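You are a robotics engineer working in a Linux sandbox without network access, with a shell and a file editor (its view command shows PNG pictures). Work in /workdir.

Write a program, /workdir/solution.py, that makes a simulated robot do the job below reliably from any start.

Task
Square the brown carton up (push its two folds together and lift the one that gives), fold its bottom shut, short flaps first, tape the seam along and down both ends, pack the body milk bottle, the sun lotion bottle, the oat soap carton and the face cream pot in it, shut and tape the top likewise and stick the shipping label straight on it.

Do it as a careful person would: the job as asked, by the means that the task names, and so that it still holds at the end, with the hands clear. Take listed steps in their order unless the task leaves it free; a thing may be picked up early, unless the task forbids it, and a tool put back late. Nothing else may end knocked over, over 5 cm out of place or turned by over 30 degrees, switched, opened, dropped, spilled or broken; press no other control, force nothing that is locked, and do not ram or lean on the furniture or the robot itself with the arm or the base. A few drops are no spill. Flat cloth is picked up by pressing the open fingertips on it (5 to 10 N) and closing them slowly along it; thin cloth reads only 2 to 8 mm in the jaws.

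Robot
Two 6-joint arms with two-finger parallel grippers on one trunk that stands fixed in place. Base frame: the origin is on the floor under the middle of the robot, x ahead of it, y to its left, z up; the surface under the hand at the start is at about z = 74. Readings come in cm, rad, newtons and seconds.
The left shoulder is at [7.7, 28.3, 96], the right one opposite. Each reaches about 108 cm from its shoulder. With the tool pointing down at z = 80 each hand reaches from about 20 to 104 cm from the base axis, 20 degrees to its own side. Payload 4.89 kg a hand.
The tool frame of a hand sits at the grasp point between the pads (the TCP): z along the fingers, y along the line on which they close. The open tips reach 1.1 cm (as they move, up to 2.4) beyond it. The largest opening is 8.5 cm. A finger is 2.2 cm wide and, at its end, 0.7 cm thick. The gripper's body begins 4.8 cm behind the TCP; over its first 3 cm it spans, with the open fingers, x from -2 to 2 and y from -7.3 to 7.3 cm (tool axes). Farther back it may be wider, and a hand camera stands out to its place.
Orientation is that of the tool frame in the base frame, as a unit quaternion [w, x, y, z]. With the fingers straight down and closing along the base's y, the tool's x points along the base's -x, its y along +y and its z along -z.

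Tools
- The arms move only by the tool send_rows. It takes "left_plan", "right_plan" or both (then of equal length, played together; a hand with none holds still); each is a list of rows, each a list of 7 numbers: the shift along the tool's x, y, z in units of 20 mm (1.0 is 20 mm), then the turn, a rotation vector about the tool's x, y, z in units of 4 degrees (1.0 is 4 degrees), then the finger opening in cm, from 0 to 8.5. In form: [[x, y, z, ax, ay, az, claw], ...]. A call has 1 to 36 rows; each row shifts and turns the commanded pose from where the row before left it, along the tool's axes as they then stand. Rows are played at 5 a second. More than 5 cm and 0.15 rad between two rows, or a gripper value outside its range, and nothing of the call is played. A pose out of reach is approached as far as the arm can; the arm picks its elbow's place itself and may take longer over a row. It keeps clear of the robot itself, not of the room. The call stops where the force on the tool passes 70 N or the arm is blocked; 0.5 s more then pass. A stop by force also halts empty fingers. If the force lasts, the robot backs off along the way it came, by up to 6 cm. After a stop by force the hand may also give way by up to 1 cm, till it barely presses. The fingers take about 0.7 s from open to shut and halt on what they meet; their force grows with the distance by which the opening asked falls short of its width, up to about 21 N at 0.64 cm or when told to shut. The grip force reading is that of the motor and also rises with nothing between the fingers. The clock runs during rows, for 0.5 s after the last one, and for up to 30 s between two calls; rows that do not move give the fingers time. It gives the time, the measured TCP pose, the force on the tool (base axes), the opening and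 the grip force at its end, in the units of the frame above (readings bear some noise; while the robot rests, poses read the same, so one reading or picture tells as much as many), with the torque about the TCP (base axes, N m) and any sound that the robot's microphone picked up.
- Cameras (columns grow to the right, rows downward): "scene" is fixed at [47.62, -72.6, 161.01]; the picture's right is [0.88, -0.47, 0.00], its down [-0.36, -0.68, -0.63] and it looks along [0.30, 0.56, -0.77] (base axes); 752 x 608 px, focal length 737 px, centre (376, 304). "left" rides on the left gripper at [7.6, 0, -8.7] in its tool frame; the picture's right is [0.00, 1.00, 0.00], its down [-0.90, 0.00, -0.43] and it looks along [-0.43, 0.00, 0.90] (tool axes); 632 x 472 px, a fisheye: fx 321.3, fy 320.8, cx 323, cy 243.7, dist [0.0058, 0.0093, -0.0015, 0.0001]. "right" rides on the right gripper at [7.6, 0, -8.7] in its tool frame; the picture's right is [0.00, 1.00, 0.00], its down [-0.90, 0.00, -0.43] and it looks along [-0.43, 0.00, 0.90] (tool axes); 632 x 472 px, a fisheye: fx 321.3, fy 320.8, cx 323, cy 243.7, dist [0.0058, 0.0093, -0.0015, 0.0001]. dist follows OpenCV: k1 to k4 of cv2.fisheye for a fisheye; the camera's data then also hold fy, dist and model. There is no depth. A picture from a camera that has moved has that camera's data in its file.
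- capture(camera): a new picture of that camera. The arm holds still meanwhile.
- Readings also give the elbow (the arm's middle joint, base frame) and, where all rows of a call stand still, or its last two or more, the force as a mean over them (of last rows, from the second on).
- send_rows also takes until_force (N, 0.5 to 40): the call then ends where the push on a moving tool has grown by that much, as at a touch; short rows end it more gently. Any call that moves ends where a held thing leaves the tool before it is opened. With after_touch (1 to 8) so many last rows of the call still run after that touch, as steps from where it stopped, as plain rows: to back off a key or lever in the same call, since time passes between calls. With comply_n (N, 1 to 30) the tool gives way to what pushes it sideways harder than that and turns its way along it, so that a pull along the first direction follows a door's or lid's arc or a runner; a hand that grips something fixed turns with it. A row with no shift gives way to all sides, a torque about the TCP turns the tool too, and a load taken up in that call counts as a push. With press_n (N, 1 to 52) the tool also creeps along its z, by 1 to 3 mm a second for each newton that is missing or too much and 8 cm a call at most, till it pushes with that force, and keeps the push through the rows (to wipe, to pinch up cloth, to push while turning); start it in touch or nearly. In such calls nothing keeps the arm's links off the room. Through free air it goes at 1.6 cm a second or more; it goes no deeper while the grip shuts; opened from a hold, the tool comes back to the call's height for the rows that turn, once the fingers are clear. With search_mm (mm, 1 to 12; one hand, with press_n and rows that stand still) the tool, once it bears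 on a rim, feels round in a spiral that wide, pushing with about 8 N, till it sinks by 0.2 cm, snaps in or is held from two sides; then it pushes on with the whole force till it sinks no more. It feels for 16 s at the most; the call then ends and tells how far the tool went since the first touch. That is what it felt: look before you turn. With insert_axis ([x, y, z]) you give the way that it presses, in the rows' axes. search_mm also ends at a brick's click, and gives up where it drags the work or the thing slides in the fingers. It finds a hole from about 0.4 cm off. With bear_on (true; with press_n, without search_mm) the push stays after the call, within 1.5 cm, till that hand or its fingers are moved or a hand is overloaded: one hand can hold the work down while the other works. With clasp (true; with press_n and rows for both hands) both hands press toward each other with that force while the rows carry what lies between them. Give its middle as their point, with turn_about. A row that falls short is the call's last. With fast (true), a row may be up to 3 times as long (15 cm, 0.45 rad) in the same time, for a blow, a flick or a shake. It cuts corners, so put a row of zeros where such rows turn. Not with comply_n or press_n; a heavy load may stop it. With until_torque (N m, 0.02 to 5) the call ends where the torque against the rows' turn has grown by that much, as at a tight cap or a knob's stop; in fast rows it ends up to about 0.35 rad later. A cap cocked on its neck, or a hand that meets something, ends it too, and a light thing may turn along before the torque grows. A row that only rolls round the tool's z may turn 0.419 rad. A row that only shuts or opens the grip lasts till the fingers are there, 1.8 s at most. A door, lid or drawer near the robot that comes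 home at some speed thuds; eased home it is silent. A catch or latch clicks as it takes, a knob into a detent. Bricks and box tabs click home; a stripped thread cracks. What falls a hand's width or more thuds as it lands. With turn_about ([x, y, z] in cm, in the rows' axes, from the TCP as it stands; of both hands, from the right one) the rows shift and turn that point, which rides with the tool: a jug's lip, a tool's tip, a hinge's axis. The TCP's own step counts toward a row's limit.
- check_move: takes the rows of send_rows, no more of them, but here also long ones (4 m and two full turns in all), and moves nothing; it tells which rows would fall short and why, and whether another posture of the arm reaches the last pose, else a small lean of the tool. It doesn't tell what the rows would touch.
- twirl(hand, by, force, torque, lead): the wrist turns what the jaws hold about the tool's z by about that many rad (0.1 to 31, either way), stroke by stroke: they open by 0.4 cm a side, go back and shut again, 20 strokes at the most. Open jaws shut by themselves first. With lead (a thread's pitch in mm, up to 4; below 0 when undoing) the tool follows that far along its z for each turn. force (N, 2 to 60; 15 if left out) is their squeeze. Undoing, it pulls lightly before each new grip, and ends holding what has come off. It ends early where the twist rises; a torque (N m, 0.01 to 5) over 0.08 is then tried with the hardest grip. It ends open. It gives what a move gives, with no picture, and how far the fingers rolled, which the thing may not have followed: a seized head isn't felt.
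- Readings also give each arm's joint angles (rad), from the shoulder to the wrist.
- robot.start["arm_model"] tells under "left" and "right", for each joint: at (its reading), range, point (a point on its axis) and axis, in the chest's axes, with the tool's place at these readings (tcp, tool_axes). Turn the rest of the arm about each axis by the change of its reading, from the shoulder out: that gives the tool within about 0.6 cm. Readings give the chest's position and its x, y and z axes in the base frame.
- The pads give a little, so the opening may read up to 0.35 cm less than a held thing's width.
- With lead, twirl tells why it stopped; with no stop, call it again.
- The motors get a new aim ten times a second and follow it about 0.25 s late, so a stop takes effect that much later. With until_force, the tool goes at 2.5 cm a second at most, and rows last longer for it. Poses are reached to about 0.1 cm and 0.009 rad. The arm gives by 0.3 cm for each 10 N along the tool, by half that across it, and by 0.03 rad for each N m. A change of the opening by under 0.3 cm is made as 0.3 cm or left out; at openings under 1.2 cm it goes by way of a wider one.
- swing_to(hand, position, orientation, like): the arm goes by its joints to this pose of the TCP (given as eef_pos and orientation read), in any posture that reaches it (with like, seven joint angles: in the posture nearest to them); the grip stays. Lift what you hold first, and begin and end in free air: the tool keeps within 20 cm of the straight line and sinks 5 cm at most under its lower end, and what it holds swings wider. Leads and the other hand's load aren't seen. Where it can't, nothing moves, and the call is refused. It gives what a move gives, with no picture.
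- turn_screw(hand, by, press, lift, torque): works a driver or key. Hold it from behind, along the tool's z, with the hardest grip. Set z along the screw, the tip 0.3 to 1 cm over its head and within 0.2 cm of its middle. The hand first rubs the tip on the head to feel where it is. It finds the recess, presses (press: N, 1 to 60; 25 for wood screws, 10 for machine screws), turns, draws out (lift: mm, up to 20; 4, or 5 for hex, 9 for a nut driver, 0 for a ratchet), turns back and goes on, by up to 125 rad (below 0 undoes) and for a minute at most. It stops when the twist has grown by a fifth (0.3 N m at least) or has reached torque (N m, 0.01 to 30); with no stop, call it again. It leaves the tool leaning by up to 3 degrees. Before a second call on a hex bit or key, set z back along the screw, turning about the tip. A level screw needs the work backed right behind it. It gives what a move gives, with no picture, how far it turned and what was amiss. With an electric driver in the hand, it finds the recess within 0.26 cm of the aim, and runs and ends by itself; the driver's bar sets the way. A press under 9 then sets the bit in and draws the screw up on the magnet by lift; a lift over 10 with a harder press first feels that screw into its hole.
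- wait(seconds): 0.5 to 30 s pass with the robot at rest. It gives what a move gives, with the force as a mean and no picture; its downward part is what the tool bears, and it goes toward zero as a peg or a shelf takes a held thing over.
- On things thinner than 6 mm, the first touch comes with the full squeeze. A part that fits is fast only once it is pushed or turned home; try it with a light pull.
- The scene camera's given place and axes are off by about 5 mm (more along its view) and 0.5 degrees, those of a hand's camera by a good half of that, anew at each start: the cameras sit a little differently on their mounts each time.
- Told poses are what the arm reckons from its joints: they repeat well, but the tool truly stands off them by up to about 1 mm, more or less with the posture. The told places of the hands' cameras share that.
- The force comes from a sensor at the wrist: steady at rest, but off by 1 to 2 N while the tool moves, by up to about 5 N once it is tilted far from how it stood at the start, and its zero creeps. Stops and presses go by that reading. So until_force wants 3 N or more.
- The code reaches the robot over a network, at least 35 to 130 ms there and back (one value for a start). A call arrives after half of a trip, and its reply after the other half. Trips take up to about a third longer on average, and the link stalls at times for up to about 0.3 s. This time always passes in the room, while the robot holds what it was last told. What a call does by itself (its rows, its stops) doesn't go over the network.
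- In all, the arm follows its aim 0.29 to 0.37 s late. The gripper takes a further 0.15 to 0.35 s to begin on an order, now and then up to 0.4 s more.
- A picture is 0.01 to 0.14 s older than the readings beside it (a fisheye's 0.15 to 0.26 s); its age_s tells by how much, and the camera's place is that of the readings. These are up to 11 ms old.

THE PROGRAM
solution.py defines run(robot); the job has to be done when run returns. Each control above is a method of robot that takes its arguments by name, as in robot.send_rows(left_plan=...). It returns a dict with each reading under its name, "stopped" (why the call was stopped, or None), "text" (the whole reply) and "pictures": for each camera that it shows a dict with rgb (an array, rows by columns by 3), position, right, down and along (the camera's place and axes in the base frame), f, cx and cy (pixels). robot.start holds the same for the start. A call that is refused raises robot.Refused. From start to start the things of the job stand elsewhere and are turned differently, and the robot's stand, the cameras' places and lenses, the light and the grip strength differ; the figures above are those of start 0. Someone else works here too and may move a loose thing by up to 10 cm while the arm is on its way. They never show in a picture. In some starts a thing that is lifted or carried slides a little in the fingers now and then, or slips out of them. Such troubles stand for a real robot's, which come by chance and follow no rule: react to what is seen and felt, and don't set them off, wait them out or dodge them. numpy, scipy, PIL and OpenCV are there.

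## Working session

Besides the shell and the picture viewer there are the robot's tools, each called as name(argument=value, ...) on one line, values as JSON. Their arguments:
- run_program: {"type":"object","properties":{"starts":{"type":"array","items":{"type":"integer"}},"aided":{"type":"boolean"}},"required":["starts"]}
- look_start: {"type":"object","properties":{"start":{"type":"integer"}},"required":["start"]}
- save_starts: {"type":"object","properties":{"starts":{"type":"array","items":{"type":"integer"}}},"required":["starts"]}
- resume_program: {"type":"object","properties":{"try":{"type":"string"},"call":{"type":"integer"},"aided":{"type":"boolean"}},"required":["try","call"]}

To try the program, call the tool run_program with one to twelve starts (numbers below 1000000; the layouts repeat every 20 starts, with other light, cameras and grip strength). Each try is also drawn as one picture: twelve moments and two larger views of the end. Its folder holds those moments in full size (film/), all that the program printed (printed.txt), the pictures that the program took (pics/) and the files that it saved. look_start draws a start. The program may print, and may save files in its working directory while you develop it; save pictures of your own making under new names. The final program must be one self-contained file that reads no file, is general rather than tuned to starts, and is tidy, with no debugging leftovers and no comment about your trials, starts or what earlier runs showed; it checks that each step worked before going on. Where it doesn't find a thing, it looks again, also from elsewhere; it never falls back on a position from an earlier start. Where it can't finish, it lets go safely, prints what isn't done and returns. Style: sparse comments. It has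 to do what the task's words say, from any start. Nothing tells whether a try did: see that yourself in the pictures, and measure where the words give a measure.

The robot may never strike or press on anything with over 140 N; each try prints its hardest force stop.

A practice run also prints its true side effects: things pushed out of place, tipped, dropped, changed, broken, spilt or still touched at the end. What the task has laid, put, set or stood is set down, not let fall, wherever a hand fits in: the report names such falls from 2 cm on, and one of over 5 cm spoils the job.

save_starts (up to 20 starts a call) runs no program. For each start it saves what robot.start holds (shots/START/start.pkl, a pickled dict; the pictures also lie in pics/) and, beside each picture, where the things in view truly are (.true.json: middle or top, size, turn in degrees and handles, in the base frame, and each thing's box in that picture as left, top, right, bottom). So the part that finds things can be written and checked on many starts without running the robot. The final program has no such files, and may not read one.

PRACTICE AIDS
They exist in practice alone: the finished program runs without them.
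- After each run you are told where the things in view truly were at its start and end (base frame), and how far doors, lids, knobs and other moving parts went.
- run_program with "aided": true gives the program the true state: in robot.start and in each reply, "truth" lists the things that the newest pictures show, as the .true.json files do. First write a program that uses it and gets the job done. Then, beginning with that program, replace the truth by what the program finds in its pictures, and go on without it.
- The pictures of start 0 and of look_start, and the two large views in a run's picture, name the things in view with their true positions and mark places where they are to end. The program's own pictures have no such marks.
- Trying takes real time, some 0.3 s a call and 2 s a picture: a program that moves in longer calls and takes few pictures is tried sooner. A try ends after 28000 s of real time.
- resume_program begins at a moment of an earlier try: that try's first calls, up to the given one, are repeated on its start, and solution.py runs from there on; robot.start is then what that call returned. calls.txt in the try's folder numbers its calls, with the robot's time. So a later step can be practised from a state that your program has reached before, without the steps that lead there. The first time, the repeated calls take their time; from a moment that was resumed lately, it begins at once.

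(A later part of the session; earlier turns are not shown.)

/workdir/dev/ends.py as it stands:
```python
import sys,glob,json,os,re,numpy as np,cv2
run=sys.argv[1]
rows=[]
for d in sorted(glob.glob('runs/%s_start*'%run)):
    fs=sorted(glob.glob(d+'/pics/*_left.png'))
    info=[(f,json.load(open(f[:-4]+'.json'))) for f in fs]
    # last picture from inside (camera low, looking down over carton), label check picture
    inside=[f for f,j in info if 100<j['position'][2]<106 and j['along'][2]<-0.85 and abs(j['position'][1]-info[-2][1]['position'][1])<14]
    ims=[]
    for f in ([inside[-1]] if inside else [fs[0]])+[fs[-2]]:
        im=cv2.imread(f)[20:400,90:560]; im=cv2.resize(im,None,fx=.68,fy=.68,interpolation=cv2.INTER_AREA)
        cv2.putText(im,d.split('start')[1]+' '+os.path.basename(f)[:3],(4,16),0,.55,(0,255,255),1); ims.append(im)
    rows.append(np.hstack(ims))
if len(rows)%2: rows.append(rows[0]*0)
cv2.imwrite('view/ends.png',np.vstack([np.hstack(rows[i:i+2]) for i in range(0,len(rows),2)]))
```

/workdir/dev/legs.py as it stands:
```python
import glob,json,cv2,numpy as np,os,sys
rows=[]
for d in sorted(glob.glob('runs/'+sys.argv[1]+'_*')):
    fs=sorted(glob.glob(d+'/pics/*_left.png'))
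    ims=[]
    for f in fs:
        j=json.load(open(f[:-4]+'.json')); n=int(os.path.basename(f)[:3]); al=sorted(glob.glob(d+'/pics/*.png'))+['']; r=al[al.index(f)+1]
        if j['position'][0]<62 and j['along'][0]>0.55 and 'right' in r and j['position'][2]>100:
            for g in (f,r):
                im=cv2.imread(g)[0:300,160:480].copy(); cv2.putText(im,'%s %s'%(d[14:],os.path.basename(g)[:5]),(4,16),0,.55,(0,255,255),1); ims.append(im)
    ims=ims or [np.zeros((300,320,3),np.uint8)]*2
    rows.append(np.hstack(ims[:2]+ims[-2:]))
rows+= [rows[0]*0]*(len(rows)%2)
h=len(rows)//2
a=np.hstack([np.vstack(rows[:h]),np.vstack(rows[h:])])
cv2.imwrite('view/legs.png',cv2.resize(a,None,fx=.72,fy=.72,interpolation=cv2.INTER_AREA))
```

run_program(starts=[270,280,281,282,283,284,285,286,287,288,289])

```text
start 270: the program ran to its end; ended at 898 s after 414 calls; force stops 0; side effects: none; picture: runs/071_start270/film.png
truly, at the start (base frame, cm): brown carton middle [74.5, 9.0, 74.2], turned -75.0 degrees; body milk bottle middle [87.5, 38.8, 75.7], turned -98.0 degrees; brown carton inside top [70.2, 7.8, 81.8], turned -75.0 degrees; sun lotion bottle middle [86.3, 30.5, 75.7], turned -98.0 degrees; oat soap carton middle [73.6, 40.9, 75.9], turned -98.0 degrees; face cream pot middle [72.4, 32.6, 76.4], turned -98.0 degrees; shipping label middle [77.4, -46.7, 81.5], turned -119.0 degrees; brown carton back bottom flap middle [69.9, -7.8, 75.1], turned to 0.0 degrees (shut 90.0, open 0.0); brown carton front bottom flap middle [66.0, 6.6, 74.2], turned to 0.0 degrees (shut 90.0, open 0.0); brown carton left bottom flap middle [65.4, 10.1, 74.8], turned to 0.0 degrees (shut 90.0, open 0.0); brown carton back wall middle [78.5, -5.5, 75.1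], turned to 178.0 degrees (shut 90.0, open 0.0); brown carton left wall middle [73.6, 12.4, 74.8], turned to 2.0 degrees (shut 90.0, open 0.0); brown carton back top flap middle [87.0, -3.1, 75.1], turned to 0.0 degrees (shut 90.0, open 0.0); red tape gun middle [77.5, -30.4, 76.9], turned 0.0 degrees
truly, at the end (base frame, cm): brown carton middle [66.5, -6.8, 79.2], turned 161.0 degrees; shipping label middle [67.9, -2.5, 84.5], turned -109.0 degrees; brown carton back top flap middle [69.8, 4.3, 84.3], turned to 90.2 degrees (shut 90.0, open 0.0); brown carton front top flap middle [67.8, -3.2, 84.3], turned to 90.2 degrees (shut 90.0, open 0.0); brown carton left top flap middle [75.7, -2.0, 83.9], turned to 89.9 degrees (shut 90.0, open 0.0); brown carton right top flap middle [61.9, 3.1, 83.9], turned to 89.9 degrees (shut 90.0, open 0.0); brown carton back wall middle [71.1, 7.9, 79.2], turned to 92.5 degrees (shut 90.0, open 0.0); red tape gun middle [77.8, -29.8, 76.9], turned 1.0 degrees; brown carton left wall middle [79.4, -3.2, 79.2], turned to 87.5 degrees (shut 90.0, open 0.0); brown carton right wall middle [58.3, 4.3, 79.2], turned to 87.5 degrees (shut 90.0, open 0.0)
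truly, parts that move: brown carton back bottom flap turns from 90 (shut) to 0 (open) degrees: 0 at the start, 0 to 90.3 on the way, 90 at the end; brown carton front bottom flap turns from 90 (shut) to 0 (open) degrees: 0 at the start, 0 to 90.3 on the way, 90 at the end; brown carton left bottom flap turns from 90 (shut) to 0 (open) degrees: 0 at the start, 0 to 148.1 on the way, 89.7 at the end; brown carton back wall turns from 90 (shut) to 0 (open) degrees: 178 at the start, 45 to 178 on the way, 92.5 at the end; brown carton left wall turns from 90 (shut) to 0 (open) degrees: 2 at the start, 2 to 135 on the way, 87.5 at the end; brown carton back top flap turns from 90 (shut) to 0 (open) degrees: 0 at the start, -105.6 to 90.3 on the way, 90.2 at the end; brown carton left top flap turns from 90 (shut) to 0 (open) degrees: 0 at the start, 0 to 147.6 on the way, 89.9 at the end; brown carton front top flap turns from 90 (shut) to 0 (open) degrees: 0 at the start, -104.9 to 90.3 on the way, 90.2 at the end
The carton is packed, taped and labelled.

start 280: the program ran to its end; ended at 1100 s after 498 calls; force stops 0; side effects: none; picture: runs/071_start280/film.png
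truly, at the start (base frame, cm): brown carton middle [74.5, 5.7, 74.2], turned -61.0 degrees; body milk bottle middle [78.8, 45.1, 75.7], turned -87.0 degrees; brown carton inside top [70.6, 3.5, 81.8], turned -61.0 degrees; sun lotion bottle middle [79.3, 36.7, 75.7], turned -87.0 degrees; oat soap carton middle [64.8, 44.4, 75.9], turned -87.0 degrees; face cream pot middle [65.2, 36.0, 76.4], turned -87.0 degrees; shipping label middle [73.2, -47.4, 81.5], turned -62.0 degrees; yellow kit tray middle [72.5, 40.6, 74.9], turned -87.0 degrees; brown carton back bottom flap middle [74.1, -11.8, 75.1], turned to 0.0 degrees (shut 90.0, open 0.0); brown carton front bottom flap middle [66.8, 1.3, 74.2], turned to 0.0 degrees (shut 90.0, open 0.0); brown carton left bottom flap middle [65.4, 4.6, 74.8], turned to 0.0 degrees (shut 90.0, open 0.0); red tape gun middle [79.0, -26.9, 76.9], turned -9.0 degrees; brown carton back wall middle [81.9, -7.4, 75.1], turned to 178.0 degrees (shut 90.0, open 0.0); brown carton left wall middle [72.8, 8.7, 74.8], turned to 2.0 degrees (shut 90.0, open 0.0); brown carton left top flap middle [80.2, 12.9, 74.8], turned to 0.0 degrees (shut 90.0, open 0.0); label feeder middle [75.4, -46.2, 77.7], turned -62.0 degrees
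truly, at the end (base frame, cm): brown carton middle [61.4, -6.8, 79.2], turned 159.0 degrees; shipping label middle [62.9, -2.3, 84.5], turned -110.0 degrees; brown carton back top flap middle [64.8, 4.2, 84.3], turned to 90.2 degrees (shut 90.0, open 0.0); brown carton left top flap middle [70.6, -2.3, 83.9], turned to 89.9 degrees (shut 90.0, open 0.0); brown carton front top flap middle [62.7, -3.2, 84.3], turned to 90.2 degrees (shut 90.0, open 0.0); brown carton back wall middle [66.2, 7.8, 79.2], turned to 92.6 degrees (shut 90.0, open 0.0); brown carton right top flap middle [56.9, 3.2, 83.9], turned to 89.9 degrees (shut 90.0, open 0.0); red tape gun middle [79.0, -26.8, 76.9], turned -10.0 degrees; brown carton left wall middle [74.2, -3.4, 79.2], turned to 87.4 degrees (shut 90.0, open 0.0)
truly, parts that move: brown carton back bottom flap turns from 90 (shut) to 0 (open) degrees: 0 at the start, 0 to 90.4 on the way, 90 at the end; brown carton front bottom flap turns from 90 (shut) to 0 (open) degrees: 0 at the start, 0 to 90.4 on the way, 90 at the end; brown carton left bottom flap turns from 90 (shut) to 0 (open) degrees: 0 at the start, -0.5 to 150.7 on the way, 89.7 at the end; brown carton back wall turns from 90 (shut) to 0 (open) degrees: 178 at the start, 45 to 178 on the way, 92.6 at the end; brown carton left wall turns from 90 (shut) to 0 (open) degrees: 2 at the start, 2 to 135 on the way, 87.4 at the end; brown carton left top flap turns from 90 (shut) to 0 (open) degrees: 0 at the start, 0 to 147.1 on the way, 89.9 at the end; brown carton front top flap turns from 90 (shut) to 0 (open) degrees: 0 at the start, -106.2 to 90.3 on the way, 90.2 at the end; brown carton back top flap turns from 90 (shut) to 0 (open) degrees: 0 at the start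, -105.6 to 90.3 on the way, 90.2 at the end
Trying again: the thing slipped out of the fingers
Trying again: the thing slipped out of the fingers
Trying again: the end of the tape gun's handle wasn't free
The carton is packed, taped and labelled.

start 281: the program ran to its end; ended at 886 s after 404 calls; force stops 0; side effects: none; picture: runs/071_start281/film.png
truly, at the start (base frame, cm): brown carton middle [62.9, 5.1, 74.2], turned -64.0 degrees; body milk bottle middle [71.4, 31.4, 75.7], turned 138.0 degrees; brown carton inside top [58.9, 3.1, 81.8], turned -64.0 degrees; sun lotion bottle middle [65.2, 37.0, 75.7], turned 138.0 degrees; oat soap carton middle [80.8, 41.8, 75.9], turned 138.0 degrees; face cream pot middle [74.6, 47.4, 76.4], turned 138.0 degrees; shipping label middle [60.9, -48.5, 81.5], turned -78.0 degrees; yellow kit tray middle [72.7, 39.0, 74.9], turned 138.0 degrees; brown carton back bottom flap middle [61.4, -12.3, 75.1], turned to 0.0 degrees (shut 90.0, open 0.0); brown carton front bottom flap middle [54.9, 1.2, 74.2], turned to 0.0 degrees (shut 90.0, open 0.0); brown carton back wall middle [69.4, -8.4, 75.1], turned to 178.0 degrees (shut 90.0, open 0.0); brown carton left bottom flap middle [53.7, 4.5, 74.8], turned to 0.0 degrees (shut 90.0, open 0.0); brown carton left wall middle [61.4, 8.2, 74.8], turned to 2.0 degrees (shut 90.0, open 0.0); red tape gun middle [66.0, -30.6, 76.9], turned 10.0 degrees; brown carton back top flap middle [77.4, -4.5, 75.1], turned to 0.0 degrees (shut 90.0, open 0.0); brown carton left top flap middle [69.0, 11.9, 74.8], turned to 0.0 degrees (shut 90.0, open 0.0)
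truly, at the end (base frame, cm): brown carton middle [57.4, -6.6, 79.2], turned 159.0 degrees; shipping label middle [59.2, -2.3, 84.5], turned -111.0 degrees; brown carton back top flap middle [60.9, 4.4, 84.3], turned to 90.3 degrees (shut 90.0, open 0.0); brown carton left top flap middle [66.7, -2.1, 83.9], turned to 90.0 degrees (shut 90.0, open 0.0); brown carton front top flap middle [58.8, -3.1, 84.3], turned to 90.3 degrees (shut 90.0, open 0.0); brown carton back wall middle [62.3, 7.9, 79.2], turned to 92.6 degrees (shut 90.0, open 0.0); brown carton right top flap middle [53.0, 3.4, 83.8], turned to 91.0 degrees (shut 90.0, open 0.0); red tape gun middle [66.0, -30.5, 76.9], turned 11.0 degrees; brown carton left wall middle [70.3, -3.3, 79.2], turned to 87.4 degrees (shut 90.0, open 0.0)
truly, parts that move: brown carton back bottom flap turns from 90 (shut) to 0 (open) degrees: 0 at the start, 0 to 90.3 on the way, 90 at the end; brown carton front bottom flap turns from 90 (shut) to 0 (open) degrees: 0 at the start, 0 to 90.3 on the way, 90 at the end; brown carton back wall turns from 90 (shut) to 0 (open) degrees: 178 at the start, 45 to 178 on the way, 92.6 at the end; brown carton left bottom flap turns from 90 (shut) to 0 (open) degrees: 0 at the start, -0.2 to 147.2 on the way, 89.7 at the end; brown carton left wall turns from 90 (shut) to 0 (open) degrees: 2 at the start, 2 to 135 on the way, 87.4 at the end; brown carton back top flap turns from 90 (shut) to 0 (open) degrees: 0 at the start, -105.3 to 90.3 on the way, 90.3 at the end; brown carton left top flap turns from 90 (shut) to 0 (open) degrees: 0 at the start, 0 to 146.3 on the way, 90 at the end; brown carton front top flap turns from 90 (shut) to 0 (open) degrees: 0 at the start, -105.5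 to 90.3 on the way, 90.3 at the end
The carton is packed, taped and labelled.

start 282: the program ran to its end; ended at 876 s after 418 calls; force stops 0; side effects: none; picture: runs/071_start282/film.png
truly, at the start (base frame, cm): brown carton middle [57.5, 10.9, 74.2], turned -75.0 degrees; body milk bottle middle [67.9, 41.9, 75.7], turned -153.0 degrees; brown carton inside top [53.2, 9.7, 81.8], turned -75.0 degrees; sun lotion bottle middle [60.4, 38.2, 75.7], turned -153.0 degrees; oat soap carton middle [61.6, 54.5, 75.9], turned -153.0 degrees; face cream pot middle [54.1, 50.7, 76.4], turned -153.0 degrees; shipping label middle [55.0, -43.9, 81.5], turned -92.0 degrees; brown carton back bottom flap middle [52.7, -5.9, 75.1], turned to 0.0 degrees (shut 90.0, open 0.0); yellow kit tray middle [61.2, 45.9, 74.9], turned -153.0 degrees; brown carton back wall middle [61.3, -3.6, 75.1], turned to 178.0 degrees (shut 90.0, open 0.0); brown carton right bottom flap middle [54.0, -9.2, 74.4], turned to -0.0 degrees (shut 90.0, open 0.0); brown carton right wall middle [62.2, -7.0, 74.4], turned to 2.0 degrees (shut 90.0, open 0.0); brown carton back top flap middle [69.9, -1.3, 75.1], turned to 0.0 degrees (shut 90.0, open 0.0); red tape gun middle [56.3, -25.0, 76.9], turned 13.0 degrees; brown carton right top flap middle [70.4, -4.8, 74.4], turned to -0.0 degrees (shut 90.0, open 0.0); brown carton front bottom flap middle [48.9, 8.6, 74.2], turned to 0.0 degrees (shut 90.0, open 0.0)
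truly, at the end (base frame, cm): brown carton middle [57.1, -6.6, 79.2], turned 157.0 degrees; shipping label middle [58.8, -2.2, 84.5], turned -113.0 degrees; brown carton back top flap middle [60.9, 4.3, 84.3], turned to 90.3 degrees (shut 90.0, open 0.0); brown carton left top flap middle [66.5, -2.4, 83.9], turned to 90.0 degrees (shut 90.0, open 0.0); brown carton front top flap middle [58.5, -3.1, 84.3], turned to 90.3 degrees (shut 90.0, open 0.0); brown carton right top flap middle [53.0, 3.6, 83.9], turned to 90.6 degrees (shut 90.0, open 0.0); brown carton back wall middle [62.4, 7.8, 79.2], turned to 92.6 degrees (shut 90.0, open 0.0); red tape gun middle [56.5, -24.6, 76.9], turned 12.0 degrees; brown carton left wall middle [70.0, -3.7, 79.2], turned to 87.4 degrees (shut 90.0, open 0.0)
truly, parts that move: brown carton back bottom flap turns from 90 (shut) to 0 (open) degrees: 0 at the start, 0 to 90.4 on the way, 90 at the end; brown carton back wall turns from 90 (shut) to 0 (open) degrees: 178 at the start, 45 to 178 on the way, 92.6 at the end; brown carton right bottom flap turns from 90 (shut) to 0 (open) degrees: -0 at the start, -0.5 to 150.1 on the way, 89.7 at the end; brown carton right wall turns from 90 (shut) to 0 (open) degrees: 2 at the start, 2 to 135 on the way, 87.4 at the end; brown carton back top flap turns from 90 (shut) to 0 (open) degrees: 0 at the start, -105.7 to 90.4 on the way, 90.3 at the end; brown carton right top flap turns from 90 (shut) to 0 (open) degrees: -0 at the start, -0 to 149.6 on the way, 90.6 at the end; brown carton front bottom flap turns from 90 (shut) to 0 (open) degrees: 0 at the start, 0 to 90.3 on the way, 90 at the end; brown carton left top flap turns from 90 (shut) to 0 (open) degrees: 0 at the start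, 0 to 146.9 on the way, 90 at the end
The carton is packed, taped and labelled.

start 283: the program ran to its end; ended at 858 s after 408 calls; force stops 0; side effects: none; picture: runs/071_start283/film.png
truly, at the start (base frame, cm): brown carton middle [64.4, 21.7, 74.2], turned -34.0 degrees; body milk bottle middle [69.8, 50.4, 75.7], turned 83.0 degrees; brown carton inside top [62.0, 18.0, 81.8], turned -34.0 degrees; sun lotion bottle middle [70.7, 58.8, 75.7], turned 83.0 degrees; oat soap carton middle [83.7, 48.8, 75.9], turned 83.0 degrees; face cream pot middle [84.7, 57.2, 76.4], turned 83.0 degrees; shipping label middle [60.2, -33.0, 81.5], turned -95.0 degrees; red tape gun middle [65.8, -13.5, 76.9], turned 23.0 degrees; brown carton back bottom flap middle [72.0, 6.0, 75.1], turned to 0.0 degrees (shut 90.0, open 0.0); brown carton front bottom flap middle [59.5, 14.3, 74.2], turned to 0.0 degrees (shut 90.0, open 0.0); brown carton left bottom flap middle [56.8, 16.6, 74.8], turned to 0.0 degrees (shut 90.0, open 0.0); brown carton back wall middle [76.9, 13.4, 75.1], turned to 178.0 degrees (shut 90.0, open 0.0); label feeder middle [62.7, -33.2, 77.7], turned -95.0 degrees; brown carton left wall middle [61.5, 23.7, 74.8], turned to 2.0 degrees (shut 90.0, open 0.0); brown carton left top flap middle [66.2, 30.8, 74.8], turned to 0.0 degrees (shut 90.0, open 0.0); yellow kit tray middle [76.8, 53.9, 74.9], turned 83.0 degrees
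truly, at the end (base frame, cm): brown carton middle [57.9, 3.3, 79.2], turned 160.0 degrees; shipping label middle [59.5, 7.7, 84.5], turned -110.0 degrees; brown carton back top flap middle [61.3, 14.4, 84.3], turned to 90.3 degrees (shut 90.0, open 0.0); brown carton left top flap middle [67.1, 8.0, 83.9], turned to 90.0 degrees (shut 90.0, open 0.0); brown carton front top flap middle [59.3, 6.9, 84.3], turned to 90.3 degrees (shut 90.0, open 0.0); brown carton right top flap middle [53.4, 13.3, 83.9], turned to 90.0 degrees (shut 90.0, open 0.0); brown carton back wall middle [62.6, 17.9, 79.2], turned to 92.5 degrees (shut 90.0, open 0.0); brown carton left wall middle [70.8, 6.8, 79.2], turned to 87.5 degrees (shut 90.0, open 0.0); red tape gun middle [65.7, -13.4, 76.9], turned 25.0 degrees; label feeder middle [62.7, -33.2, 77.7], turned -95.0 degrees
truly, parts that move: brown carton back bottom flap turns from 90 (shut) to 0 (open) degrees: 0 at the start, 0 to 90.4 on the way, 90 at the end; brown carton front bottom flap turns from 90 (shut) to 0 (open) degrees: 0 at the start, 0 to 90.4 on the way, 90 at the end; brown carton left bottom flap turns from 90 (shut) to 0 (open) degrees: 0 at the start, -0.3 to 152.3 on the way, 89.7 at the end; brown carton back wall turns from 90 (shut) to 0 (open) degrees: 178 at the start, 45 to 178 on the way, 92.5 at the end; brown carton left wall turns from 90 (shut) to 0 (open) degrees: 2 at the start, 2 to 135 on the way, 87.5 at the end; brown carton left top flap turns from 90 (shut) to 0 (open) degrees: 0 at the start, 0 to 146 on the way, 90 at the end; brown carton front top flap turns from 90 (shut) to 0 (open) degrees: 0 at the start, -105.7 to 90.3 on the way, 90.3 at the end; brown carton back top flap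 turns from 90 (shut) to 0 (open) degrees: 0 at the start, -105.5 to 90.3 on the way, 90.3 at the end
The carton is packed, taped and labelled.

start 284: the program ran to its end; ended at 847 s after 417 calls; force stops 0; side effects: none; picture: runs/071_start284/film.png
truly, at the start (base frame, cm): brown carton middle [62.6, 7.0, 74.2], turned -94.0 degrees; body milk bottle middle [72.1, 38.3, 75.7], turned -167.0 degrees; brown carton inside top [58.1, 7.4, 81.8], turned -94.0 degrees; sun lotion bottle middle [63.9, 36.4, 75.7], turned -167.0 degrees; oat soap carton middle [69.0, 52.0, 75.9], turned -167.0 degrees; face cream pot middle [60.8, 50.1, 76.4], turned -167.0 degrees; shipping label middle [60.1, -43.4, 81.5], turned -86.0 degrees; brown carton back bottom flap middle [52.6, -7.3, 75.1], turned to 0.0 degrees (shut 90.0, open 0.0); brown carton back wall middle [61.4, -7.9, 75.1], turned to 178.0 degrees (shut 90.0, open 0.0); brown carton front bottom flap middle [53.7, 7.7, 74.2], turned to 0.0 degrees (shut 90.0, open 0.0); brown carton left bottom flap middle [54.4, 11.2, 74.8], turned to 0.0 degrees (shut 90.0, open 0.0); brown carton back top flap middle [70.3, -8.6, 75.1], turned to 0.0 degrees (shut 90.0, open 0.0); brown carton left wall middle [62.9, 10.5, 74.8], turned to 2.0 degrees (shut 90.0, open 0.0); brown carton front top flap middle [71.4, 6.3, 74.2], turned to 0.0 degrees (shut 90.0, open 0.0); brown carton left top flap middle [71.3, 9.9, 74.8], turned to 0.0 degrees (shut 90.0, open 0.0); yellow kit tray middle [66.5, 43.8, 74.9], turned -167.0 degrees
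truly, at the end (base frame, cm): brown carton middle [57.5, -6.7, 79.2], turned 160.0 degrees; shipping label middle [59.0, -2.4, 84.5], turned -109.0 degrees; brown carton back top flap middle [60.8, 4.4, 84.3], turned to 90.3 degrees (shut 90.0, open 0.0); brown carton left top flap middle [66.7, -2.0, 83.9], turned to 90.0 degrees (shut 90.0, open 0.0); brown carton front top flap middle [58.8, -3.1, 84.3], turned to 90.3 degrees (shut 90.0, open 0.0); red tape gun middle [69.2, -26.2, 76.9], turned 2.0 degrees; brown carton back wall middle [62.1, 8.0, 79.2], turned to 92.6 degrees (shut 90.0, open 0.0); brown carton right top flap middle [52.9, 3.2, 83.9], turned to 90.0 degrees (shut 90.0, open 0.0); brown carton left wall middle [70.3, -3.1, 79.2], turned to 87.4 degrees (shut 90.0, open 0.0)
truly, parts that move: brown carton back bottom flap turns from 90 (shut) to 0 (open) degrees: 0 at the start, 0 to 90.3 on the way, 90 at the end; brown carton back wall turns from 90 (shut) to 0 (open) degrees: 178 at the start, 45.3 to 178 on the way, 92.6 at the end; brown carton front bottom flap turns from 90 (shut) to 0 (open) degrees: 0 at the start, 0 to 90.4 on the way, 90 at the end; brown carton left bottom flap turns from 90 (shut) to 0 (open) degrees: 0 at the start, -0.6 to 150.8 on the way, 89.7 at the end; brown carton back top flap turns from 90 (shut) to 0 (open) degrees: 0 at the start, -105.8 to 90.3 on the way, 90.3 at the end; brown carton left wall turns from 90 (shut) to 0 (open) degrees: 2 at the start, 2 to 134.7 on the way, 87.4 at the end; brown carton front top flap turns from 90 (shut) to 0 (open) degrees: 0 at the start, -105.3 to 90.3 on the way, 90.3 at the end; brown carton left top flap turns from 90 (shut) to 0 (open) degrees: 0 at the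 start, 0 to 146.4 on the way, 90 at the end
The carton is packed, taped and labelled.

start 285: the program ran to its end; ended at 878 s after 412 calls; force stops 0; side effects: none; picture: runs/071_start285/film.png
truly, at the start (base frame, cm): brown carton middle [64.2, 13.2, 74.2], turned -110.0 degrees; body milk bottle middle [62.4, 37.9, 75.7], turned 120.0 degrees; brown carton inside top [60.0, 14.7, 81.8], turned -110.0 degrees; sun lotion bottle middle [58.2, 45.1, 75.7], turned 120.0 degrees; oat soap carton middle [74.6, 44.9, 75.9], turned 120.0 degrees; face cream pot middle [70.4, 52.1, 76.4], turned 120.0 degrees; shipping label middle [63.2, -39.1, 81.5], turned -115.0 degrees; brown carton back wall middle [59.0, -0.9, 75.1], turned to 178.0 degrees (shut 90.0, open 0.0); yellow kit tray middle [66.0, 44.8, 74.9], turned 120.0 degrees; brown carton back bottom flap middle [50.6, 2.2, 75.1], turned to 0.0 degrees (shut 90.0, open 0.0); brown carton right wall middle [57.8, -4.2, 74.4], turned to 2.0 degrees (shut 90.0, open 0.0); brown carton right bottom flap middle [49.8, -1.2, 74.4], turned to -0.0 degrees (shut 90.0, open 0.0); brown carton back top flap middle [67.3, -3.9, 75.1], turned to 0.0 degrees (shut 90.0, open 0.0); brown carton right top flap middle [65.7, -7.1, 74.4], turned to -0.0 degrees (shut 90.0, open 0.0); brown carton front bottom flap middle [55.9, 16.3, 74.2], turned to 0.0 degrees (shut 90.0, open 0.0); brown carton left wall middle [65.4, 16.5, 74.8], turned to 2.0 degrees (shut 90.0, open 0.0)
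truly, at the end (base frame, cm): brown carton middle [59.2, -7.6, 79.2], turned 161.0 degrees; shipping label middle [60.7, -3.1, 84.5], turned -109.0 degrees; brown carton back top flap middle [62.3, 3.5, 84.3], turned to 90.2 degrees (shut 90.0, open 0.0); brown carton front top flap middle [60.4, -4.0, 84.3], turned to 90.2 degrees (shut 90.0, open 0.0); brown carton left top flap middle [68.3, -2.7, 83.9], turned to 89.9 degrees (shut 90.0, open 0.0); red tape gun middle [69.3, -20.9, 76.9], turned 3.0 degrees; brown carton right top flap middle [54.4, 2.3, 83.9], turned to 89.9 degrees (shut 90.0, open 0.0); brown carton back wall middle [63.5, 7.2, 79.2], turned to 92.5 degrees (shut 90.0, open 0.0); brown carton left wall middle [72.0, -3.8, 79.2], turned to 87.5 degrees (shut 90.0, open 0.0); label feeder middle [65.5, -40.2, 77.7], turned -115.0 degrees
truly, parts that move: brown carton back wall turns from 90 (shut) to 0 (open) degrees: 178 at the start, 45 to 178 on the way, 92.5 at the end; brown carton back bottom flap turns from 90 (shut) to 0 (open) degrees: 0 at the start, 0 to 90.4 on the way, 90 at the end; brown carton right wall turns from 90 (shut) to 0 (open) degrees: 2 at the start, 2 to 135 on the way, 87.5 at the end; brown carton right bottom flap turns from 90 (shut) to 0 (open) degrees: -0 at the start, -0.6 to 150.7 on the way, 89.7 at the end; brown carton back top flap turns from 90 (shut) to 0 (open) degrees: 0 at the start, -104.8 to 90.3 on the way, 90.2 at the end; brown carton right top flap turns from 90 (shut) to 0 (open) degrees: -0 at the start, -0 to 145.9 on the way, 89.9 at the end; brown carton front bottom flap turns from 90 (shut) to 0 (open) degrees: 0 at the start, 0 to 90.4 on the way, 90 at the end; brown carton left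 wall turns from 90 (shut) to 0 (open) degrees: 2 at the start, 2 to 135 on the way, 87.5 at the end
The carton is packed, taped and labelled.

start 286: the program ran to its end; ended at 885 s after 408 calls; force stops 0; side effects: none; picture: runs/071_start286/film.png
truly, at the start (base frame, cm): brown carton middle [65.6, 1.6, 74.2], turned -116.0 degrees; body milk bottle middle [67.1, 38.4, 75.7], turned -2.0 degrees; brown carton inside top [61.6, 3.6, 81.8], turned -116.0 degrees; sun lotion bottle middle [75.5, 38.1, 75.7], turned -2.0 degrees; oat soap carton middle [66.7, 24.3, 75.9], turned -2.0 degrees; face cream pot middle [75.1, 24.1, 76.4], turned -2.0 degrees; shipping label middle [62.3, -50.9, 81.5], turned -83.0 degrees; brown carton back wall middle [58.9, -11.8, 75.1], turned to 178.0 degrees (shut 90.0, open 0.0); yellow kit tray middle [71.1, 31.7, 74.9], turned -2.0 degrees; brown carton back top flap middle [66.9, -15.8, 75.1], turned to 0.0 degrees (shut 90.0, open 0.0); brown carton back bottom flap middle [51.0, -7.9, 75.1], turned to 0.0 degrees (shut 90.0, open 0.0); brown carton front top flap middle [73.5, -2.3, 74.2], turned to 0.0 degrees (shut 90.0, open 0.0); brown carton left wall middle [67.1, 4.8, 74.8], turned to 2.0 degrees (shut 90.0, open 0.0); red tape gun middle [67.5, -32.5, 76.9], turned 14.0 degrees; brown carton front bottom flap middle [57.6, 5.5, 74.2], turned to 0.0 degrees (shut 90.0, open 0.0); brown carton left top flap middle [74.7, 1.0, 74.8], turned to 0.0 degrees (shut 90.0, open 0.0)
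truly, at the end (base frame, cm): brown carton middle [58.6, -6.8, 79.2], turned 158.0 degrees; shipping label middle [60.5, -2.3, 84.5], turned -111.0 degrees; brown carton back top flap middle [62.3, 4.2, 84.3], turned to 90.2 degrees (shut 90.0, open 0.0); brown carton left top flap middle [67.9, -2.4, 83.9], turned to 89.9 degrees (shut 90.0, open 0.0); brown carton front top flap middle [60.0, -3.2, 84.3], turned to 90.2 degrees (shut 90.0, open 0.0); brown carton back wall middle [63.7, 7.7, 79.2], turned to 92.5 degrees (shut 90.0, open 0.0); red tape gun middle [68.1, -32.2, 76.9], turned 14.0 degrees; brown carton right top flap middle [54.4, 3.4, 83.9], turned to 89.9 degrees (shut 90.0, open 0.0); brown carton left wall middle [71.6, -3.7, 79.2], turned to 87.5 degrees (shut 90.0, open 0.0); yellow kit tray middle [71.1, 31.7, 74.9], turned -2.0 degrees
truly, parts that move: brown carton back wall turns from 90 (shut) to 0 (open) degrees: 178 at the start, 45 to 178 on the way, 92.5 at the end; brown carton back top flap turns from 90 (shut) to 0 (open) degrees: 0 at the start, -106.5 to 90.3 on the way, 90.2 at the end; brown carton back bottom flap turns from 90 (shut) to 0 (open) degrees: 0 at the start, 0 to 90.4 on the way, 90 at the end; brown carton front top flap turns from 90 (shut) to 0 (open) degrees: 0 at the start, -105.1 to 90.3 on the way, 90.2 at the end; brown carton left wall turns from 90 (shut) to 0 (open) degrees: 2 at the start, 2 to 135 on the way, 87.5 at the end; brown carton front bottom flap turns from 90 (shut) to 0 (open) degrees: 0 at the start, 0 to 90.4 on the way, 90 at the end; brown carton left top flap turns from 90 (shut) to 0 (open) degrees: 0 at the start, 0 to 146.3 on the way, 89.9 at the end; brown carton left bottom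 flap turns from 90 (shut) to 0 (open) degrees: 0 at the start, 0 to 151.4 on the way, 89.7 at the end
The carton is packed, taped and labelled.

start 287: the program ran to its end; ended at 920 s after 438 calls; force stops 0; side effects: none; picture: runs/071_start287/film.png
truly, at the start (base frame, cm): brown carton middle [56.7, 2.3, 74.2], turned -72.0 degrees; body milk bottle middle [64.1, 24.9, 75.7], turned 84.0 degrees; brown carton inside top [52.4, 0.9, 81.8], turned -72.0 degrees; sun lotion bottle middle [65.0, 33.2, 75.7], turned 84.0 degrees; oat soap carton middle [78.1, 23.4, 75.9], turned 84.0 degrees; face cream pot middle [79.0, 31.8, 76.4], turned 84.0 degrees; shipping label middle [67.5, -53.2, 81.5], turned -70.0 degrees; brown carton right wall middle [62.4, -15.4, 74.4], turned to 2.0 degrees (shut 90.0, open 0.0); brown carton back wall middle [61.3, -12.0, 75.1], turned to 178.0 degrees (shut 90.0, open 0.0); brown carton right top flap middle [70.5, -12.7, 74.4], turned to -0.0 degrees (shut 90.0, open 0.0); brown carton back top flap middle [69.7, -9.3, 75.1], turned to 0.0 degrees (shut 90.0, open 0.0); red tape gun middle [62.7, -34.8, 76.9], turned -3.0 degrees; brown carton right bottom flap middle [54.3, -18.0, 74.4], turned to -0.0 degrees (shut 90.0, open 0.0); brown carton back bottom flap middle [52.8, -14.7, 75.1], turned to 0.0 degrees (shut 90.0, open 0.0); yellow kit tray middle [71.1, 28.4, 74.9], turned 84.0 degrees; brown carton front top flap middle [65.1, 5.0, 74.2], turned to 0.0 degrees (shut 90.0, open 0.0)
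truly, at the end (base frame, cm): brown carton middle [57.4, -6.7, 79.2], turned 158.0 degrees; shipping label middle [59.2, -2.2, 84.5], turned -112.0 degrees; brown carton back top flap middle [61.0, 4.2, 84.3], turned to 90.3 degrees (shut 90.0, open 0.0); brown carton left top flap middle [66.7, -2.3, 83.9], turned to 90.0 degrees (shut 90.0, open 0.0); brown carton front top flap middle [58.8, -3.2, 84.3], turned to 90.3 degrees (shut 90.0, open 0.0); brown carton right top flap middle [53.1, 3.4, 83.9], turned to 90.0 degrees (shut 90.0, open 0.0); brown carton back wall middle [62.4, 7.8, 79.2], turned to 92.5 degrees (shut 90.0, open 0.0); red tape gun middle [63.6, -34.5, 76.9], turned -2.0 degrees; brown carton left wall middle [70.3, -3.6, 79.2], turned to 87.5 degrees (shut 90.0, open 0.0); yellow kit tray middle [71.1, 28.4, 74.9], turned 84.0 degrees
truly, parts that move: brown carton right wall turns from 90 (shut) to 0 (open) degrees: 2 at the start, 2 to 135 on the way, 87.5 at the end; brown carton back wall turns from 90 (shut) to 0 (open) degrees: 178 at the start, 45 to 178 on the way, 92.5 at the end; brown carton right top flap turns from 90 (shut) to 0 (open) degrees: -0 at the start, -0 to 148 on the way, 90 at the end; brown carton back top flap turns from 90 (shut) to 0 (open) degrees: 0 at the start, -106.8 to 90.3 on the way, 90.3 at the end; brown carton right bottom flap turns from 90 (shut) to 0 (open) degrees: -0 at the start, -0.4 to 151.1 on the way, 89.7 at the end; brown carton back bottom flap turns from 90 (shut) to 0 (open) degrees: 0 at the start, 0 to 90.3 on the way, 90 at the end; brown carton front top flap turns from 90 (shut) to 0 (open) degrees: 0 at the start, -105.6 to 90.3 on the way, 90.3 at the end; brown carton left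 wall turns from 90 (shut) to 0 (open) degrees: 2 at the start, 2 to 135 on the way, 87.5 at the end
Trying again: the thing slipped out of the fingers
The carton is packed, taped and labelled.

start 288: the program ran to its end; ended at 868 s after 412 calls; force stops 0; side effects: none; picture: runs/071_start288/film.png
truly, at the start (base frame, cm): brown carton middle [54.8, 6.2, 74.2], turned -90.0 degrees; body milk bottle middle [70.2, 44.4, 75.7], turned -35.0 degrees; brown carton inside top [50.3, 6.2, 81.8], turned -90.0 degrees; sun lotion bottle middle [77.1, 39.6, 75.7], turned -35.0 degrees; oat soap carton middle [62.2, 32.8, 75.9], turned -35.0 degrees; face cream pot middle [69.1, 28.0, 76.4], turned -35.0 degrees; shipping label middle [56.3, -44.0, 81.5], turned -90.0 degrees; brown carton back top flap middle [63.7, -8.8, 75.1], turned to 0.0 degrees (shut 90.0, open 0.0); red tape gun middle [56.8, -29.5, 76.9], turned 0.0 degrees; brown carton right wall middle [54.8, -12.3, 74.4], turned to 2.0 degrees (shut 90.0, open 0.0); brown carton back wall middle [54.8, -8.8, 75.1], turned to 178.0 degrees (shut 90.0, open 0.0); leaflet middle [94.8, -4.0, 87.3], turned -90.0 degrees; brown carton right bottom flap middle [46.3, -12.3, 74.4], turned to -0.0 degrees (shut 90.0, open 0.0); label feeder middle [58.8, -44.0, 77.7], turned -90.0 degrees; brown carton back bottom flap middle [45.9, -8.8, 75.1], turned to 0.0 degrees (shut 90.0, open 0.0); brown carton front top flap middle [63.7, 6.2, 74.2], turned to 0.0 degrees (shut 90.0, open 0.0)
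truly, at the end (base frame, cm): brown carton middle [57.7, -6.8, 79.2], turned 160.0 degrees; shipping label middle [59.1, -2.5, 84.5], turned -111.0 degrees; brown carton back top flap middle [61.1, 4.2, 84.3], turned to 90.2 degrees (shut 90.0, open 0.0); brown carton left top flap middle [66.9, -2.2, 83.9], turned to 89.9 degrees (shut 90.0, open 0.0); brown carton front top flap middle [59.0, -3.3, 84.3], turned to 90.2 degrees (shut 90.0, open 0.0); brown carton back wall middle [62.5, 7.8, 79.2], turned to 92.3 degrees (shut 90.0, open 0.0); brown carton right top flap middle [53.2, 3.2, 83.9], turned to 89.9 degrees (shut 90.0, open 0.0); red tape gun middle [56.9, -29.4, 76.9], turned 0.0 degrees; brown carton left wall middle [70.6, -3.4, 79.2], turned to 87.7 degrees (shut 90.0, open 0.0)
truly, parts that move: brown carton back top flap turns from 90 (shut) to 0 (open) degrees: 0 at the start, -106.3 to 90.3 on the way, 90.2 at the end; brown carton right wall turns from 90 (shut) to 0 (open) degrees: 2 at the start, 2 to 135 on the way, 87.7 at the end; brown carton back wall turns from 90 (shut) to 0 (open) degrees: 178 at the start, 45 to 178 on the way, 92.3 at the end; brown carton right bottom flap turns from 90 (shut) to 0 (open) degrees: -0 at the start, -0.2 to 150.4 on the way, 89.7 at the end; brown carton back bottom flap turns from 90 (shut) to 0 (open) degrees: 0 at the start, 0 to 90.4 on the way, 90 at the end; brown carton front top flap turns from 90 (shut) to 0 (open) degrees: 0 at the start, -105.6 to 90.3 on the way, 90.2 at the end; brown carton left wall turns from 90 (shut) to 0 (open) degrees: 2 at the start, 2 to 135 on the way, 87.7 at the end; brown carton left bottom flap turns from 90 (shut) to 0 (open) degrees: 0 at the start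, 0 to 152.8 on the way, 89.7 at the end
The carton is packed, taped and labelled.

start 289: the program ran to its end; ended at 835 s after 400 calls; force stops 0; side effects: none; picture: runs/071_start289/film.png
truly, at the start (base frame, cm): brown carton middle [57.1, 3.0, 74.2], turned -88.0 degrees; body milk bottle middle [53.7, 43.9, 75.7], turned 20.0 degrees; brown carton inside top [52.7, 2.9, 81.8], turned -88.0 degrees; sun lotion bottle middle [61.7, 46.7, 75.7], turned 20.0 degrees; oat soap carton middle [58.4, 30.6, 75.9], turned 20.0 degrees; face cream pot middle [66.3, 33.5, 76.4], turned 20.0 degrees; shipping label middle [57.6, -44.8, 81.5], turned -101.0 degrees; brown carton back wall middle [57.5, -12.0, 75.1], turned to 178.0 degrees (shut 90.0, open 0.0); brown carton back bottom flap middle [48.7, -12.2, 75.1], turned to 0.0 degrees (shut 90.0, open 0.0); yellow kit tray middle [59.9, 39.1, 74.9], turned 20.0 degrees; brown carton back top flap middle [66.4, -11.7, 75.1], turned to 0.0 degrees (shut 90.0, open 0.0); brown carton front bottom flap middle [48.2, 2.7, 74.2], turned to 0.0 degrees (shut 90.0, open 0.0); brown carton left wall middle [57.0, 6.5, 74.8], turned to 2.0 degrees (shut 90.0, open 0.0); brown carton left bottom flap middle [48.5, 6.3, 74.8], turned to 0.0 degrees (shut 90.0, open 0.0); brown carton front top flap middle [66.0, 3.2, 74.2], turned to 0.0 degrees (shut 90.0, open 0.0); brown carton left top flap middle [65.5, 6.7, 74.8], turned to 0.0 degrees (shut 90.0, open 0.0)
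truly, at the end (base frame, cm): brown carton middle [56.9, -6.8, 79.2], turned 160.0 degrees; shipping label middle [58.7, -2.4, 84.5], turned -110.0 degrees; brown carton back top flap middle [60.3, 4.2, 84.3], turned to 90.3 degrees (shut 90.0, open 0.0); brown carton left top flap middle [66.1, -2.2, 83.9], turned to 90.0 degrees (shut 90.0, open 0.0); brown carton front top flap middle [58.2, -3.2, 84.3], turned to 90.3 degrees (shut 90.0, open 0.0); brown carton back wall middle [61.7, 7.8, 79.2], turned to 92.6 degrees (shut 90.0, open 0.0); red tape gun middle [64.2, -29.6, 76.9], turned 0.0 degrees; brown carton right top flap middle [52.4, 3.2, 83.9], turned to 90.0 degrees (shut 90.0, open 0.0); brown carton left wall middle [69.8, -3.4, 79.2], turned to 87.4 degrees (shut 90.0, open 0.0)
truly, parts that move: brown carton back wall turns from 90 (shut) to 0 (open) degrees: 178 at the start, 45 to 178 on the way, 92.6 at the end; brown carton back bottom flap turns from 90 (shut) to 0 (open) degrees: 0 at the start, 0 to 90.3 on the way, 90 at the end; brown carton back top flap turns from 90 (shut) to 0 (open) degrees: 0 at the start, -105.5 to 90.3 on the way, 90.3 at the end; brown carton front bottom flap turns from 90 (shut) to 0 (open) degrees: 0 at the start, 0 to 90.3 on the way, 90 at the end; brown carton left wall turns from 90 (shut) to 0 (open) degrees: 2 at the start, 2 to 135 on the way, 87.4 at the end; brown carton left bottom flap turns from 90 (shut) to 0 (open) degrees: 0 at the start, -0.4 to 149 on the way, 89.7 at the end; brown carton front top flap turns from 90 (shut) to 0 (open) degrees: 0 at the start, -106.5 to 90.3 on the way, 90.3 at the end; brown carton left top flap turns from 90 (shut) to 0 (open) degrees: 0 at the start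, 0 to 147.7 on the way, 90 at the end
The carton is packed, taped and labelled.
```

```bash
cd /workdir && python3 dev/ends.py 071; python3 dev/legs.py 071
```

```text
(no output)
```

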